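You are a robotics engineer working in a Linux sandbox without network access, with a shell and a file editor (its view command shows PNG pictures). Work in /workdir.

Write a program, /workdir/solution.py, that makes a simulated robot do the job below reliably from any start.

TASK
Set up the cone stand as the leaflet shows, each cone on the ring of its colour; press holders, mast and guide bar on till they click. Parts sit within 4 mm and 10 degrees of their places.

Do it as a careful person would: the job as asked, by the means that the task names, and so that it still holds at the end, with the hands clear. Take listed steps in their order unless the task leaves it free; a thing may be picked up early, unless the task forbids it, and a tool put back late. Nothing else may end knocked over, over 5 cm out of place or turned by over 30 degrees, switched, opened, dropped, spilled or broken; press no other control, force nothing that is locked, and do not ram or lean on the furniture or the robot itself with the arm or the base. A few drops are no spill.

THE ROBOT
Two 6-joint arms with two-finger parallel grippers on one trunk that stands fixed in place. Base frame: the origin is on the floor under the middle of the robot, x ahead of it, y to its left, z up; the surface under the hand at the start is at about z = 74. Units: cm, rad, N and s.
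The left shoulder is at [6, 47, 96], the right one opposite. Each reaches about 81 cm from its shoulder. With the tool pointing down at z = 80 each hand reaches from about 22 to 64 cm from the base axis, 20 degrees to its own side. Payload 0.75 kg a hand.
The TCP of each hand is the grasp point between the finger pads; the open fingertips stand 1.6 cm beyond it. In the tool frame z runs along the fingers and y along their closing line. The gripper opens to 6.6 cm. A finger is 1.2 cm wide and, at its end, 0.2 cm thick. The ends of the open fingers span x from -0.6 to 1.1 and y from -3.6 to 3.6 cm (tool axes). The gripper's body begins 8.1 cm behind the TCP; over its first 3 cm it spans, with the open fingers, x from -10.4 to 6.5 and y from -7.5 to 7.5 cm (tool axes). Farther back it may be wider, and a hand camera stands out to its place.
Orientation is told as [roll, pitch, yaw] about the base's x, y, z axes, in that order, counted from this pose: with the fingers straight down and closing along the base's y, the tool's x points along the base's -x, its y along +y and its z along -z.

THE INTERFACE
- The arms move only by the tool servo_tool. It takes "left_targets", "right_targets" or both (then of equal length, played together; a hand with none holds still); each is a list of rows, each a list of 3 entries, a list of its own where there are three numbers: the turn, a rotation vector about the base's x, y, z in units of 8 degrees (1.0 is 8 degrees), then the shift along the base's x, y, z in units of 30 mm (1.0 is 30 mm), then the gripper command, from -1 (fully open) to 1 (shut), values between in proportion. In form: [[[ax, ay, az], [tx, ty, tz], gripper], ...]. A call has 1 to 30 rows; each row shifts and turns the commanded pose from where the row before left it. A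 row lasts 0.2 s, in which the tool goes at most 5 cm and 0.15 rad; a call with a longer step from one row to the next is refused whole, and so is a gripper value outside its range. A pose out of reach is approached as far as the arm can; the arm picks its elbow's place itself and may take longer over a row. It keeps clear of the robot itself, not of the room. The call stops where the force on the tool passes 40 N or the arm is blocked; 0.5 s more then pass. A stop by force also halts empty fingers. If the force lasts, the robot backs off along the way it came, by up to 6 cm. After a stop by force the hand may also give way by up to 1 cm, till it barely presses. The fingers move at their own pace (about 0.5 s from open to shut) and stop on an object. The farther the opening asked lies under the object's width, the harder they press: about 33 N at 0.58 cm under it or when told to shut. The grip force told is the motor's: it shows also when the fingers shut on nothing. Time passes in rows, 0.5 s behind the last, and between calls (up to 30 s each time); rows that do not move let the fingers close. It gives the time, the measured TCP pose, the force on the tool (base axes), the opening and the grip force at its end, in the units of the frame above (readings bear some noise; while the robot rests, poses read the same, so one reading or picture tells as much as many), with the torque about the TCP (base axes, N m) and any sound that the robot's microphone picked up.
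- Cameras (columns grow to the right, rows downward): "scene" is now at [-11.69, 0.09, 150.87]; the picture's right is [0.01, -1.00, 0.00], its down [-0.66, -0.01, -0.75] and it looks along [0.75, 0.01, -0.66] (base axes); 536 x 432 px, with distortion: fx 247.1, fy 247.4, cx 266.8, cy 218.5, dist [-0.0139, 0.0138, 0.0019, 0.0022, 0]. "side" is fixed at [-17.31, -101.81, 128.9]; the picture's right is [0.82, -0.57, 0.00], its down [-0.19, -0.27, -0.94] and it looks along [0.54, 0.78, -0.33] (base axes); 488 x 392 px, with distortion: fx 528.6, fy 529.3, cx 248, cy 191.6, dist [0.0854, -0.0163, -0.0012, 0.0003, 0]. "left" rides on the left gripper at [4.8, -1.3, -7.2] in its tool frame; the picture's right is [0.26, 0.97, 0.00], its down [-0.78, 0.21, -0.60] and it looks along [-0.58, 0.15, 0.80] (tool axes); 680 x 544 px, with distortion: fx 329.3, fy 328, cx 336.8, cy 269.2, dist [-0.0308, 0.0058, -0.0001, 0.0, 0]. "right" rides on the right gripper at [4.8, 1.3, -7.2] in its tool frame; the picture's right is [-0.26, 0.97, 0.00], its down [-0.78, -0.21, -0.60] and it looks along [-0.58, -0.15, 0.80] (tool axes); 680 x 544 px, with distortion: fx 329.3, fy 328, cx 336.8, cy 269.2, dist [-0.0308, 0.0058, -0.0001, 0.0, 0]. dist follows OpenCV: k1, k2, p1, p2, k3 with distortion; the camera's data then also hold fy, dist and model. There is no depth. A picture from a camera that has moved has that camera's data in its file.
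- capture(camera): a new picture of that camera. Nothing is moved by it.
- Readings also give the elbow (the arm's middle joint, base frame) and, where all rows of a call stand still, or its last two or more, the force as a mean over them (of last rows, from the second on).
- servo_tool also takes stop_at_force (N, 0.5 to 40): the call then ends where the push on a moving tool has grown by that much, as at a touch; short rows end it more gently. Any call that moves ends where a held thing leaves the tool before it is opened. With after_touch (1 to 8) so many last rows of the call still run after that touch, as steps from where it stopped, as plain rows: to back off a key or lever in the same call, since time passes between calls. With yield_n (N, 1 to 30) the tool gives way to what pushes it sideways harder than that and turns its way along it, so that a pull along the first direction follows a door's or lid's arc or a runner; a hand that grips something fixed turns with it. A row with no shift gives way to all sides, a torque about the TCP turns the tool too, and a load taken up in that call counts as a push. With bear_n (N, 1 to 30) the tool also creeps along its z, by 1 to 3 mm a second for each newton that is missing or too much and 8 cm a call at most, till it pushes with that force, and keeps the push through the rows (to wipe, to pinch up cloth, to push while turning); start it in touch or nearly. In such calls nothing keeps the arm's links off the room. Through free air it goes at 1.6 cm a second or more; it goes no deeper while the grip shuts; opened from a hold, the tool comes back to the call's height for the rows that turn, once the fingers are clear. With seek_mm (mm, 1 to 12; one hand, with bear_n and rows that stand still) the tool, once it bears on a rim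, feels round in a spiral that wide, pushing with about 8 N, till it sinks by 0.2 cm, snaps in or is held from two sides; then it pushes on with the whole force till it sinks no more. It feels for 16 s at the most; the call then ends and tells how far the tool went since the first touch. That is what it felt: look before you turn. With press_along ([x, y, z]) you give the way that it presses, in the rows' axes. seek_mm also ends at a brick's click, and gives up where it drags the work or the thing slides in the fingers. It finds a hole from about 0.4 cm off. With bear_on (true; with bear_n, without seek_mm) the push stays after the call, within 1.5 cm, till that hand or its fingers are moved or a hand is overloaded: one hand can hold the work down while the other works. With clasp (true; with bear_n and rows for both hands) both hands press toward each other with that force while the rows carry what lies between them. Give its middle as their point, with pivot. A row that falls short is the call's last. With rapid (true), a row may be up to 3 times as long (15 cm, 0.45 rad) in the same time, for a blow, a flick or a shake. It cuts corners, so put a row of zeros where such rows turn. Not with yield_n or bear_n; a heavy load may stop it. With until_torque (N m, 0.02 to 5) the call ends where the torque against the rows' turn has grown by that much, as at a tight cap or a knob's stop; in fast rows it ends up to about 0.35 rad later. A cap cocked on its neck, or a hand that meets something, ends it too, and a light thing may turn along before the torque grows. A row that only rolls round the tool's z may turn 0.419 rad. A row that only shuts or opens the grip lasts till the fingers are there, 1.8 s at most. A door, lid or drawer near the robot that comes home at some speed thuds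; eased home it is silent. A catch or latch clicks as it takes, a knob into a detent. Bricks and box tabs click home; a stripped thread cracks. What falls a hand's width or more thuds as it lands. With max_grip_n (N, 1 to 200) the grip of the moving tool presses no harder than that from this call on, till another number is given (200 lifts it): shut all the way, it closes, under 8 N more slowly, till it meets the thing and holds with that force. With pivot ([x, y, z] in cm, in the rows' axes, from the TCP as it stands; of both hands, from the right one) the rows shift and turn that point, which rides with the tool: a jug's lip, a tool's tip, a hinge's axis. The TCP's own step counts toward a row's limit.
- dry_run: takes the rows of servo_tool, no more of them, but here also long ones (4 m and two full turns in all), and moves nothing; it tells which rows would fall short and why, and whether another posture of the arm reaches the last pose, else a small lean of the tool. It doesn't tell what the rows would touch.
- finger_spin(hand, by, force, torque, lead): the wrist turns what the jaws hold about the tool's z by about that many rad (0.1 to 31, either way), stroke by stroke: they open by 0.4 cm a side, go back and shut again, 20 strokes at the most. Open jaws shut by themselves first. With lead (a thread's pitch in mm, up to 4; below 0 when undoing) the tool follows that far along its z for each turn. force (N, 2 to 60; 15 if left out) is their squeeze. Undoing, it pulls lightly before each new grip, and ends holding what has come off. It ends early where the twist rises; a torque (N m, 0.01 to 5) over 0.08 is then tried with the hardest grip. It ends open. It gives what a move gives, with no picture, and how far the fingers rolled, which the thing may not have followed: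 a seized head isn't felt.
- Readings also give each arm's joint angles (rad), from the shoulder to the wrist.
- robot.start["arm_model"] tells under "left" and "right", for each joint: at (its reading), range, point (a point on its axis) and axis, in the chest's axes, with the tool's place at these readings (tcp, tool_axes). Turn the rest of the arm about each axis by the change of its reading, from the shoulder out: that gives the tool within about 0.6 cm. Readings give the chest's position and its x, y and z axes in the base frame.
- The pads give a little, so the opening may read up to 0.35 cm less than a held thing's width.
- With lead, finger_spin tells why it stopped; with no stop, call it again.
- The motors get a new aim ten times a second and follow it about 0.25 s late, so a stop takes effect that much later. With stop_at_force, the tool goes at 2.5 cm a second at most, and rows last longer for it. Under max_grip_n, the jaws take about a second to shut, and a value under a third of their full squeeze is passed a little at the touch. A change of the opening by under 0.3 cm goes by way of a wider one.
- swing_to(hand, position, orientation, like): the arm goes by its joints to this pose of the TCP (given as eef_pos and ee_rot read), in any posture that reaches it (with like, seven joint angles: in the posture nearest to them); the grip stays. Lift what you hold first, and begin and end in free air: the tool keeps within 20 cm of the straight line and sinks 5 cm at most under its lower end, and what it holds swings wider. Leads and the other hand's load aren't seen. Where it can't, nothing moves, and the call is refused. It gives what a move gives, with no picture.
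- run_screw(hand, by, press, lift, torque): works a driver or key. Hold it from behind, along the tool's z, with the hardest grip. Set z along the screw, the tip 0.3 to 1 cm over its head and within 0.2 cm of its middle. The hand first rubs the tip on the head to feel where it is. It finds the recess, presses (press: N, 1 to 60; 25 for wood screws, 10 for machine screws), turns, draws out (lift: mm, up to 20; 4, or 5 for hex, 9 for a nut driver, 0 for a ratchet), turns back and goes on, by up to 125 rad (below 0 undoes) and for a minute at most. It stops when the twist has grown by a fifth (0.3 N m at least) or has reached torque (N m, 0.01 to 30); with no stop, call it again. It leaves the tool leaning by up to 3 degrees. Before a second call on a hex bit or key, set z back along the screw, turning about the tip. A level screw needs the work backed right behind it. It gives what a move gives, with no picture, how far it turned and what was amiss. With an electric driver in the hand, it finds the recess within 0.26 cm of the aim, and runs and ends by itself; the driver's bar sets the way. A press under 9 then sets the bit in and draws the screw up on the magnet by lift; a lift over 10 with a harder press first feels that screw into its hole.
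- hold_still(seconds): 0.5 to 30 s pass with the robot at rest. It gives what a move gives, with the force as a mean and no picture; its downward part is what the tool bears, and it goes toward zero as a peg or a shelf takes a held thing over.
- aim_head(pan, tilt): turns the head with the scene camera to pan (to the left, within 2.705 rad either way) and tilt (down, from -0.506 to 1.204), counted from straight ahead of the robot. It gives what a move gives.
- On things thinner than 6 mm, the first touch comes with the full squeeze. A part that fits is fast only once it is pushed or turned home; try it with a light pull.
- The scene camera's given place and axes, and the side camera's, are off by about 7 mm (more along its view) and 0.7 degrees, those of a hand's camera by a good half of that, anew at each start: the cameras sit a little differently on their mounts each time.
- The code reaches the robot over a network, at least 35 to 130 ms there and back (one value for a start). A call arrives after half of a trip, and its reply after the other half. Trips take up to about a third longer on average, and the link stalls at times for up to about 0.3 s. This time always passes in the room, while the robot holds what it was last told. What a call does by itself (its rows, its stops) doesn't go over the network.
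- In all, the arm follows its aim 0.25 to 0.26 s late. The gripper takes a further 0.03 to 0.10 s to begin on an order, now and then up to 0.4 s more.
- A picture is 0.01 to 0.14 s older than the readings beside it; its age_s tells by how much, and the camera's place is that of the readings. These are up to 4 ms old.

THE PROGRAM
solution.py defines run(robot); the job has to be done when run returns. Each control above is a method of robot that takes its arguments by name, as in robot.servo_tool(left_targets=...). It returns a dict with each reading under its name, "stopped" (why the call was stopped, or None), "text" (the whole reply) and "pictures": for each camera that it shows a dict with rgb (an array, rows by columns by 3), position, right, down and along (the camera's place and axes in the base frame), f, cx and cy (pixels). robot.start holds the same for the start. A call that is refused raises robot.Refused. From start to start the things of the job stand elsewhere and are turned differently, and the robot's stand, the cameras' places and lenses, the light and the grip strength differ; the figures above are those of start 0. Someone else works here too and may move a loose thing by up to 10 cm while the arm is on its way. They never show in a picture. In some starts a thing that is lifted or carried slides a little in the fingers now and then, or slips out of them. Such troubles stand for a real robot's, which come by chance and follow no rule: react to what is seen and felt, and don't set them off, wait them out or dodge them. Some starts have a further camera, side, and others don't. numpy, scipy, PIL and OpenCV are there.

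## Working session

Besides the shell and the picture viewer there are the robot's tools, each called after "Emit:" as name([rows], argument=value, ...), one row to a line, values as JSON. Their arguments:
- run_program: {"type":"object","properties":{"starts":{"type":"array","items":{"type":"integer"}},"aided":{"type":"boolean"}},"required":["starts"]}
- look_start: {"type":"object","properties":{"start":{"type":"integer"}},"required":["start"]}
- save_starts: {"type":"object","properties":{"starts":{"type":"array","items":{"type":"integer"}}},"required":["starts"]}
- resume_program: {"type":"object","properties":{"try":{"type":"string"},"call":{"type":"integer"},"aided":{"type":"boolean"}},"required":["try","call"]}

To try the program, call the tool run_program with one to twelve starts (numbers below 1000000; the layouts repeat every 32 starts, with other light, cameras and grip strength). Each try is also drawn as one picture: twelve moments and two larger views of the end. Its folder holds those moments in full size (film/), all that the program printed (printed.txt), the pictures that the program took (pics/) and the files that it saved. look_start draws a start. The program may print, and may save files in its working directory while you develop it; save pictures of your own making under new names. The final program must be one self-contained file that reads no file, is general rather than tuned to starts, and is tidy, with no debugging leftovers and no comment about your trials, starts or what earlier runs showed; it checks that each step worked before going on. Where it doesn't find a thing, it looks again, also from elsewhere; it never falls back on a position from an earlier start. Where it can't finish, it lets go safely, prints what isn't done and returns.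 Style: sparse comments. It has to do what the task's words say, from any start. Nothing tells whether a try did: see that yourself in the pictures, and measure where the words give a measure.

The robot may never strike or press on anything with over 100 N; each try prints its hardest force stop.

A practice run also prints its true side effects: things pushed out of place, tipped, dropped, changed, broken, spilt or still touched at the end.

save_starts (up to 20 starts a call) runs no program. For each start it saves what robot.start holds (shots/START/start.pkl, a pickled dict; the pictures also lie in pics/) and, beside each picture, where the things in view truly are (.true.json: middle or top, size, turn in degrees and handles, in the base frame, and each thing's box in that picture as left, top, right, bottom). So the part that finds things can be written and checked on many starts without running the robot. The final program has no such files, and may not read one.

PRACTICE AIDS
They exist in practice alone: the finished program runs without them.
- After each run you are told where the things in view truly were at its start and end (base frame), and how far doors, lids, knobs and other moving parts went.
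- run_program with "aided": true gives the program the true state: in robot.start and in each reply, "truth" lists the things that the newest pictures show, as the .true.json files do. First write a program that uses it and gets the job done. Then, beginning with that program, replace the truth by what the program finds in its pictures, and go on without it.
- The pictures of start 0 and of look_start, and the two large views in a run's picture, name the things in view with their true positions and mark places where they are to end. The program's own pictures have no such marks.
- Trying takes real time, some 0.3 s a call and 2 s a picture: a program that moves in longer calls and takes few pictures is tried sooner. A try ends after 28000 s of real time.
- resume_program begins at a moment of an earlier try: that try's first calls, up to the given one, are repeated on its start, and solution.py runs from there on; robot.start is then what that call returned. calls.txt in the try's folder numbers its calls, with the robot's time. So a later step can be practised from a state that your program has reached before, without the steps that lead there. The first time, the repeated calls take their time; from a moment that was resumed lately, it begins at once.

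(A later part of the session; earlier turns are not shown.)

```bash
cd /workdir; md5sum solution.py final_d.py
```

```text
de6eca38e86d24740a508af37b6fe734  solution.py
de6eca38e86d24740a508af37b6fe734  final_d.py
```

Emit:
run_program(starts=[245,246,247,248,249,251,252,253])

```text
start 245: the program ran to its end; ended at 774 s after 313 calls; force stops 0; side effects: none; picture: runs/043_start245/film.png
truly, at the start (base frame, cm): overlock cone middle [62.3, -28.9, 80.6], turned 5.0 degrees; overlock cone middle [40.6, 19.1, 80.6], turned -112.0 degrees; overlock cone middle [49.6, -24.2, 80.6], turned 87.0 degrees; overlock cone middle [53.6, 27.3, 80.6], turned 14.0 degrees; cone holder middle [35.4, 9.0, 76.8], turned -178.0 degrees; cone holder middle [48.1, 37.4, 76.1], turned -141.0 degrees; cone holder middle [41.9, -17.2, 77.4], turned -32.0 degrees; cone holder middle [39.0, -27.3, 77.4], turned 85.0 degrees; stand mast middle [47.5, 0.6, 76.6], turned -115.0 degrees; guide bar middle [41.7, 0.5, 76.3], turned -90.0 degrees; cone stand board middle [52.5, 0.5, 75.3], turned -90.0 degrees; stand base middle [58.0, 0.5, 78.3], turned -90.0 degrees
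truly, at the end (base frame, cm): overlock cone middle [58.1, 12.5, 83.1], turned 61.0 degrees; overlock cone middle [58.1, 5.3, 83.1], turned 129.0 degrees; overlock cone middle [58.1, -4.2, 83.2], turned -153.0 degrees; overlock cone middle [58.0, -11.4, 83.1], turned -146.0 degrees; cone holder middle [58.0, 5.3, 79.6], turned -63.0 degrees; cone holder middle [58.0, 12.5, 79.6], turned -80.0 degrees; cone holder middle [58.0, -4.3, 79.7], turned 93.0 degrees; cone holder middle [58.0, -11.5, 79.6], turned 177.0 degrees; stand mast middle [58.0, 0.5, 90.3], turned -90.0 degrees; guide bar middle [58.0, 0.5, 102.8], turned -90.0 degrees
The cone stand is set up.

start 246: the program ran to its end; ended at 809 s after 328 calls; force stops 0; side effects: none; picture: runs/043_start246/film.png
truly, at the start (base frame, cm): overlock cone middle [61.3, -31.9, 80.6], turned -88.0 degrees; overlock cone middle [56.4, 18.6, 80.6], turned -101.0 degrees; overlock cone middle [51.5, -33.0, 80.6], turned -128.0 degrees; overlock cone middle [44.7, 31.0, 79.3], turned -148.0 degrees; cone holder middle [30.5, 24.4, 76.8], turned 178.0 degrees; cone holder middle [55.9, 27.8, 77.0], turned -173.0 degrees; cone holder middle [39.6, -24.9, 77.4], turned 46.0 degrees; cone holder middle [34.9, -35.3, 77.4], turned 163.0 degrees; stand mast middle [42.5, -4.4, 76.6], turned -127.0 degrees; guide bar middle [36.7, -4.5, 76.3], turned -90.0 degrees; cone stand board middle [47.5, -4.5, 75.3], turned -90.0 degrees; stand base middle [53.0, -4.5, 78.3], turned -90.0 degrees
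truly, at the end (base frame, cm): overlock cone middle [52.9, 7.5, 83.1], turned -117.0 degrees; overlock cone middle [53.0, 0.2, 83.1], turned -173.0 degrees; overlock cone middle [53.0, -9.4, 83.1], turned -8.0 degrees; overlock cone middle [53.0, -16.6, 83.1], turned -103.0 degrees; cone holder middle [53.0, 0.3, 79.6], turned -105.0 degrees; cone holder middle [53.0, 7.5, 79.6], turned 82.0 degrees; cone holder middle [53.0, -9.3, 79.6], turned -175.0 degrees; cone holder middle [53.0, -16.5, 79.6], turned -72.0 degrees; stand mast middle [53.0, -4.5, 90.3], turned 91.0 degrees; guide bar middle [53.0, -4.5, 102.8], turned -90.0 degrees
Trouble: the right arm can't reach
The cone stand is set up.

start 247: the program ran to its end; ended at 649 s after 275 calls; force stops 0; side effects: none; picture: runs/043_start247/film.png
truly, at the start (base frame, cm): overlock cone middle [59.7, -19.2, 80.6], turned 121.0 degrees; overlock cone middle [40.1, 32.9, 80.6], turned -148.0 degrees; overlock cone middle [37.8, -14.1, 80.6], turned -169.0 degrees; overlock cone middle [58.1, 33.1, 80.6], turned -126.0 degrees; cone holder middle [31.0, 36.2, 76.9], turned 157.0 degrees; cone holder middle [49.1, 38.4, 76.8], turned -22.0 degrees; cone holder middle [30.4, -0.2, 76.8], turned 2.0 degrees; cone holder middle [39.1, -27.7, 76.8], turned 119.0 degrees; stand mast middle [42.5, 5.6, 76.6], turned -118.0 degrees; guide bar middle [36.7, 5.5, 76.3], turned -90.0 degrees; cone stand board middle [47.5, 5.5, 75.3], turned -90.0 degrees; stand base middle [53.0, 5.5, 78.3], turned -90.0 degrees
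truly, at the end (base frame, cm): overlock cone middle [53.1, 17.4, 83.1], turned 143.0 degrees; overlock cone middle [53.1, 10.2, 83.1], turned -14.0 degrees; overlock cone middle [53.1, 0.6, 83.2], turned -132.0 degrees; overlock cone middle [52.9, -6.4, 83.1], turned 132.0 degrees; cone holder middle [53.0, 10.3, 79.6], turned -73.0 degrees; cone holder middle [53.0, 17.5, 79.6], turned -176.0 degrees; cone holder middle [53.0, 0.7, 79.7], turned 89.0 degrees; cone holder middle [53.0, -6.5, 79.6], turned -103.0 degrees; stand mast middle [53.0, 5.5, 90.3], turned -89.0 degrees; guide bar middle [53.0, 5.5, 102.8], turned -91.0 degrees
The cone stand is set up.

start 248: the program ran to its end; ended at 769 s after 314 calls; force stops 0; side effects: none; picture: runs/043_start248/film.png
truly, at the start (base frame, cm): overlock cone middle [51.1, -17.2, 80.6], turned -98.0 degrees; overlock cone middle [69.8, 36.9, 76.3], turned -87.0 degrees; overlock cone middle [52.8, -34.6, 76.4], turned 177.0 degrees; overlock cone middle [52.3, 33.0, 80.6], turned 74.0 degrees; cone holder middle [61.0, 25.6, 77.4], turned -177.0 degrees; cone holder middle [31.0, 24.5, 76.9], turned -33.0 degrees; cone holder middle [39.8, -18.2, 77.4], turned 180.0 degrees; cone holder middle [64.0, -24.6, 76.9], turned 103.0 degrees; stand mast middle [42.5, 5.6, 76.6], turned -121.0 degrees; guide bar middle [36.7, 5.5, 76.3], turned -90.0 degrees; cone stand board middle [47.5, 5.5, 75.3], turned -90.0 degrees; stand base middle [53.0, 5.5, 78.3], turned -90.0 degrees
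truly, at the end (base frame, cm): overlock cone middle [53.0, 17.3, 83.2], turned -172.0 degrees; overlock cone middle [53.0, 10.2, 83.1], turned 79.0 degrees; overlock cone middle [52.9, 0.6, 83.1], turned -52.0 degrees; overlock cone middle [52.8, -6.6, 83.1], turned 135.0 degrees; cone holder middle [53.0, 17.4, 79.7], turned 166.0 degrees; cone holder middle [52.9, 10.2, 79.6], turned 87.0 degrees; cone holder middle [52.9, -6.6, 79.6], turned -43.0 degrees; cone holder middle [52.9, 0.6, 79.6], turned 155.0 degrees; stand mast middle [52.9, 5.4, 90.3], turned -90.0 degrees; guide bar middle [52.9, 5.4, 102.8], turned -91.0 degrees
The cone stand is set up.

start 249: the program ran to its end; ended at 752 s after 296 calls; force stops 0; side effects: none; picture: runs/043_start249/film.png
truly, at the start (base frame, cm): overlock cone middle [58.0, -21.0, 80.6], turned -90.0 degrees; overlock cone middle [57.0, 29.1, 80.6], turned 65.0 degrees; overlock cone middle [41.0, -18.0, 80.6], turned 60.0 degrees; overlock cone middle [44.0, 37.1, 79.3], turned -170.0 degrees; cone holder middle [33.1, 28.9, 77.4], turned -48.0 degrees; cone holder middle [46.6, 22.0, 77.4], turned -22.0 degrees; cone holder middle [45.0, -34.7, 76.1], turned 150.0 degrees; cone holder middle [33.1, -29.9, 77.4], turned 58.0 degrees; stand mast middle [42.5, 0.6, 76.6], turned -120.0 degrees; guide bar middle [36.7, 0.5, 76.3], turned -90.0 degrees; cone stand board middle [47.5, 0.5, 75.3], turned -90.0 degrees; stand base middle [53.0, 0.5, 78.3], turned -90.0 degrees
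truly, at the end (base frame, cm): overlock cone middle [53.1, 12.5, 83.1], turned -104.0 degrees; overlock cone middle [52.9, 5.3, 83.1], turned -71.0 degrees; overlock cone middle [53.1, -4.2, 83.1], turned -152.0 degrees; overlock cone middle [53.0, -11.5, 83.1], turned 54.0 degrees; cone holder middle [53.0, 5.3, 79.6], turned 147.0 degrees; cone holder middle [53.0, 12.5, 79.6], turned -132.0 degrees; cone holder middle [53.0, -11.5, 79.6], turned -58.0 degrees; cone holder middle [53.0, -4.3, 79.6], turned 0.0 degrees; stand mast middle [53.0, 0.5, 90.3], turned -90.0 degrees; guide bar middle [53.0, 0.5, 102.8], turned -91.0 degrees
The cone stand is set up.

start 251: the program ran to its end; ended at 721 s after 288 calls; force stops 0; side effects: none; picture: runs/043_start251/film.png
truly, at the start (base frame, cm): overlock cone middle [70.1, -25.7, 76.4], turned 141.0 degrees; overlock cone middle [49.4, 40.8, 79.3], turned 109.0 degrees; overlock cone middle [50.7, -35.1, 76.4], turned -174.0 degrees; overlock cone middle [59.7, 32.1, 80.6], turned -15.0 degrees; cone holder middle [37.3, 36.4, 77.4], turned 79.0 degrees; cone holder middle [37.0, 22.6, 77.4], turned -10.0 degrees; cone holder middle [34.9, -13.1, 77.4], turned 62.0 degrees; cone holder middle [35.7, -30.1, 76.1], turned 161.0 degrees; stand mast middle [42.5, 5.6, 76.6], turned -118.0 degrees; guide bar middle [36.7, 5.5, 76.3], turned -90.0 degrees; cone stand board middle [47.5, 5.5, 75.3], turned -90.0 degrees; stand base middle [53.0, 5.5, 78.3], turned -90.0 degrees
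truly, at the end (base frame, cm): overlock cone middle [52.9, 17.5, 83.1], turned 3.0 degrees; overlock cone middle [53.0, 10.3, 83.1], turned -56.0 degrees; overlock cone middle [53.0, 0.7, 83.2], turned -140.0 degrees; overlock cone middle [53.0, -6.5, 83.1], turned -102.0 degrees; cone holder middle [53.0, 17.5, 79.6], turned 125.0 degrees; cone holder middle [53.0, 10.3, 79.6], turned -142.0 degrees; cone holder middle [53.0, 0.7, 79.7], turned -161.0 degrees; cone holder middle [53.0, -6.5, 79.6], turned 30.0 degrees; stand mast middle [53.0, 5.5, 90.3], turned -92.0 degrees; guide bar middle [53.0, 5.5, 102.8], turned -90.0 degrees
The cone stand is set up.

start 252: the program ran to its end; ended at 832 s after 335 calls; force stops 0; side effects: none; picture: runs/043_start252/film.png
truly, at the start (base frame, cm): overlock cone middle [70.4, -16.3, 76.4], turned 92.0 degrees; overlock cone middle [54.5, 31.4, 80.6], turned 85.0 degrees; overlock cone middle [44.5, -24.1, 79.3], turned -24.0 degrees; overlock cone middle [50.2, 45.7, 79.3], turned -71.0 degrees; cone holder middle [38.5, 33.4, 77.4], turned -104.0 degrees; cone holder middle [61.9, 40.0, 77.4], turned 12.0 degrees; cone holder middle [51.9, -11.3, 77.4], turned 100.0 degrees; cone holder middle [32.8, -7.0, 77.4], turned -5.0 degrees; stand mast middle [42.5, 10.6, 76.6], turned -120.0 degrees; guide bar middle [31.6, 12.8, 74.9], turned -90.0 degrees; cone stand board middle [47.5, 10.5, 75.3], turned -90.0 degrees; stand base middle [53.0, 10.5, 78.3], turned -90.0 degrees; cone stand leaflet middle [75.7, 9.4, 87.3], turned -89.0 degrees
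truly, at the end (base frame, cm): overlock cone middle [52.6, 22.5, 83.1], turned 17.0 degrees; overlock cone middle [52.7, 15.4, 83.1], turned -80.0 degrees; overlock cone middle [53.0, 5.7, 83.1], turned -117.0 degrees; overlock cone middle [52.9, -1.4, 83.1], turned -25.0 degrees; cone holder middle [52.7, 22.5, 79.6], turned -148.0 degrees; cone holder middle [52.8, 15.3, 79.6], turned 1.0 degrees; cone holder middle [53.0, -1.4, 79.6], turned 147.0 degrees; cone holder middle [52.9, 5.7, 79.6], turned -28.0 degrees; stand mast middle [52.8, 10.5, 90.3], turned -92.0 degrees; guide bar middle [52.8, 10.5, 102.8], turned 90.0 degrees
Trouble: no grip on the guide bar
The cone stand is set up.

start 253: the program ran to its end; ended at 741 s after 294 calls; force stops 0; side effects: none; picture: runs/043_start253/film.png
truly, at the start (base frame, cm): overlock cone middle [70.7, -21.8, 76.3], turned -105.0 degrees; overlock cone middle [51.3, 34.8, 80.6], turned -81.0 degrees; overlock cone middle [47.8, -34.9, 76.4], turned 43.0 degrees; overlock cone middle [59.9, 45.3, 76.4], turned 90.0 degrees; cone holder middle [32.6, 32.0, 77.4], turned 111.0 degrees; cone holder middle [54.7, 27.2, 77.4], turned -176.0 degrees; cone holder middle [45.4, -16.7, 77.4], turned 79.0 degrees; cone holder middle [33.4, -22.0, 77.4], turned 20.0 degrees; stand mast middle [42.5, 5.6, 76.6], turned -117.0 degrees; guide bar middle [28.9, 8.2, 74.8], turned -85.0 degrees; cone stand board middle [47.5, 5.5, 75.3], turned -90.0 degrees; stand base middle [53.0, 5.5, 78.3], turned -90.0 degrees
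truly, at the end (base frame, cm): overlock cone middle [53.0, 17.7, 83.1], turned 158.0 degrees; overlock cone middle [53.2, 10.3, 83.1], turned -24.0 degrees; overlock cone middle [53.0, 0.7, 83.1], turned 3.0 degrees; overlock cone middle [53.1, -6.4, 83.1], turned 151.0 degrees; cone holder middle [53.1, 10.4, 79.6], turned -162.0 degrees; cone holder middle [53.0, 17.6, 79.6], turned 93.0 degrees; cone holder middle [53.1, -6.4, 79.6], turned -25.0 degrees; cone holder middle [53.1, 0.8, 79.6], turned -71.0 degrees; stand mast middle [53.1, 5.6, 90.3], turned 90.0 degrees; guide bar middle [53.1, 5.6, 102.8], turned 90.0 degrees
The cone stand is set up.
```

```bash
cd /workdir && md5sum solution.py final_d.py runs/043_start253/solution.py && grep -n -E "open\(|pickle|imread|imwrite|truth|\.json|np\.load" solution.py | head; grep -n "#" solution.py | cut -c1-120; grep -l Trouble runs/04[123]_*/printed.txt | wc -l; cat runs/04[123]_*/printed.txt | sort | uniq -c
```

```text
de6eca38e86d24740a508af37b6fe734  solution.py
de6eca38e86d24740a508af37b6fe734  final_d.py
de6eca38e86d24740a508af37b6fe734  runs/043_start253/solution.py
18:# ---------------------------------------------------------------- poses
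85:# ---------------------------------------------------------------- pictures and edge fitting
286:            # Thread turns pale toward its outline.
358:        # A picture's outlines may all show too wide or too narrow, and highlights do the same to each mirroring pie
397:# ---------------------------------------------------------------- shapes
450:# The base's frame lies on its top face, with y along the row and the colour tabs toward -x.
462:# The board with the rests of the mast and the bar; its frame lies in the middle of its top face.
469:# The leaflet's frame lies in the middle of its lower edge, with z up its face.
480:# Long parts come in lengths, so that those before the camera count while the rest lies behind it.
481:# The steel mast looks grey where it lies; upright, it mirrors the table.
490:# The bar's frame lies at the mouth of its socket, with y along it.
537:# ---------------------------------------------------------------- parts and the ways to grip them
673:# ---------------------------------------------------------------- arms
716:    # Per arm: joint offsets, the shoulder's shift and lean, the tool's shift, and a rest that holds only nearby.
957:# ---------------------------------------------------------------- free space
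1075:# ---------------------------------------------------------------- choosing grips and viewpoints
1283:# ---------------------------------------------------------------- finding things anywhere in a picture
1560:# ---------------------------------------------------------------- seeing and moving
1893:# ---------------------------------------------------------------- the job
11
     32 The cone stand is set up.
      1 Trouble: a holder has turned in the hand
      1 Trouble: no grip on the guide bar
      1 Trouble: the guide bar didn't click
      1 Trouble: the guide bar has turned in the hand
      1 Trouble: the hand missed the blue cone
      1 Trouble: the left arm can't reach
      1 Trouble: the mast wasn't where the other hand expected it
      1 Trouble: the red cone slipped out of the hand
      5 Trouble: the right arm can't reach
      1 Trouble: the yellow cone slipped out of the hand
```

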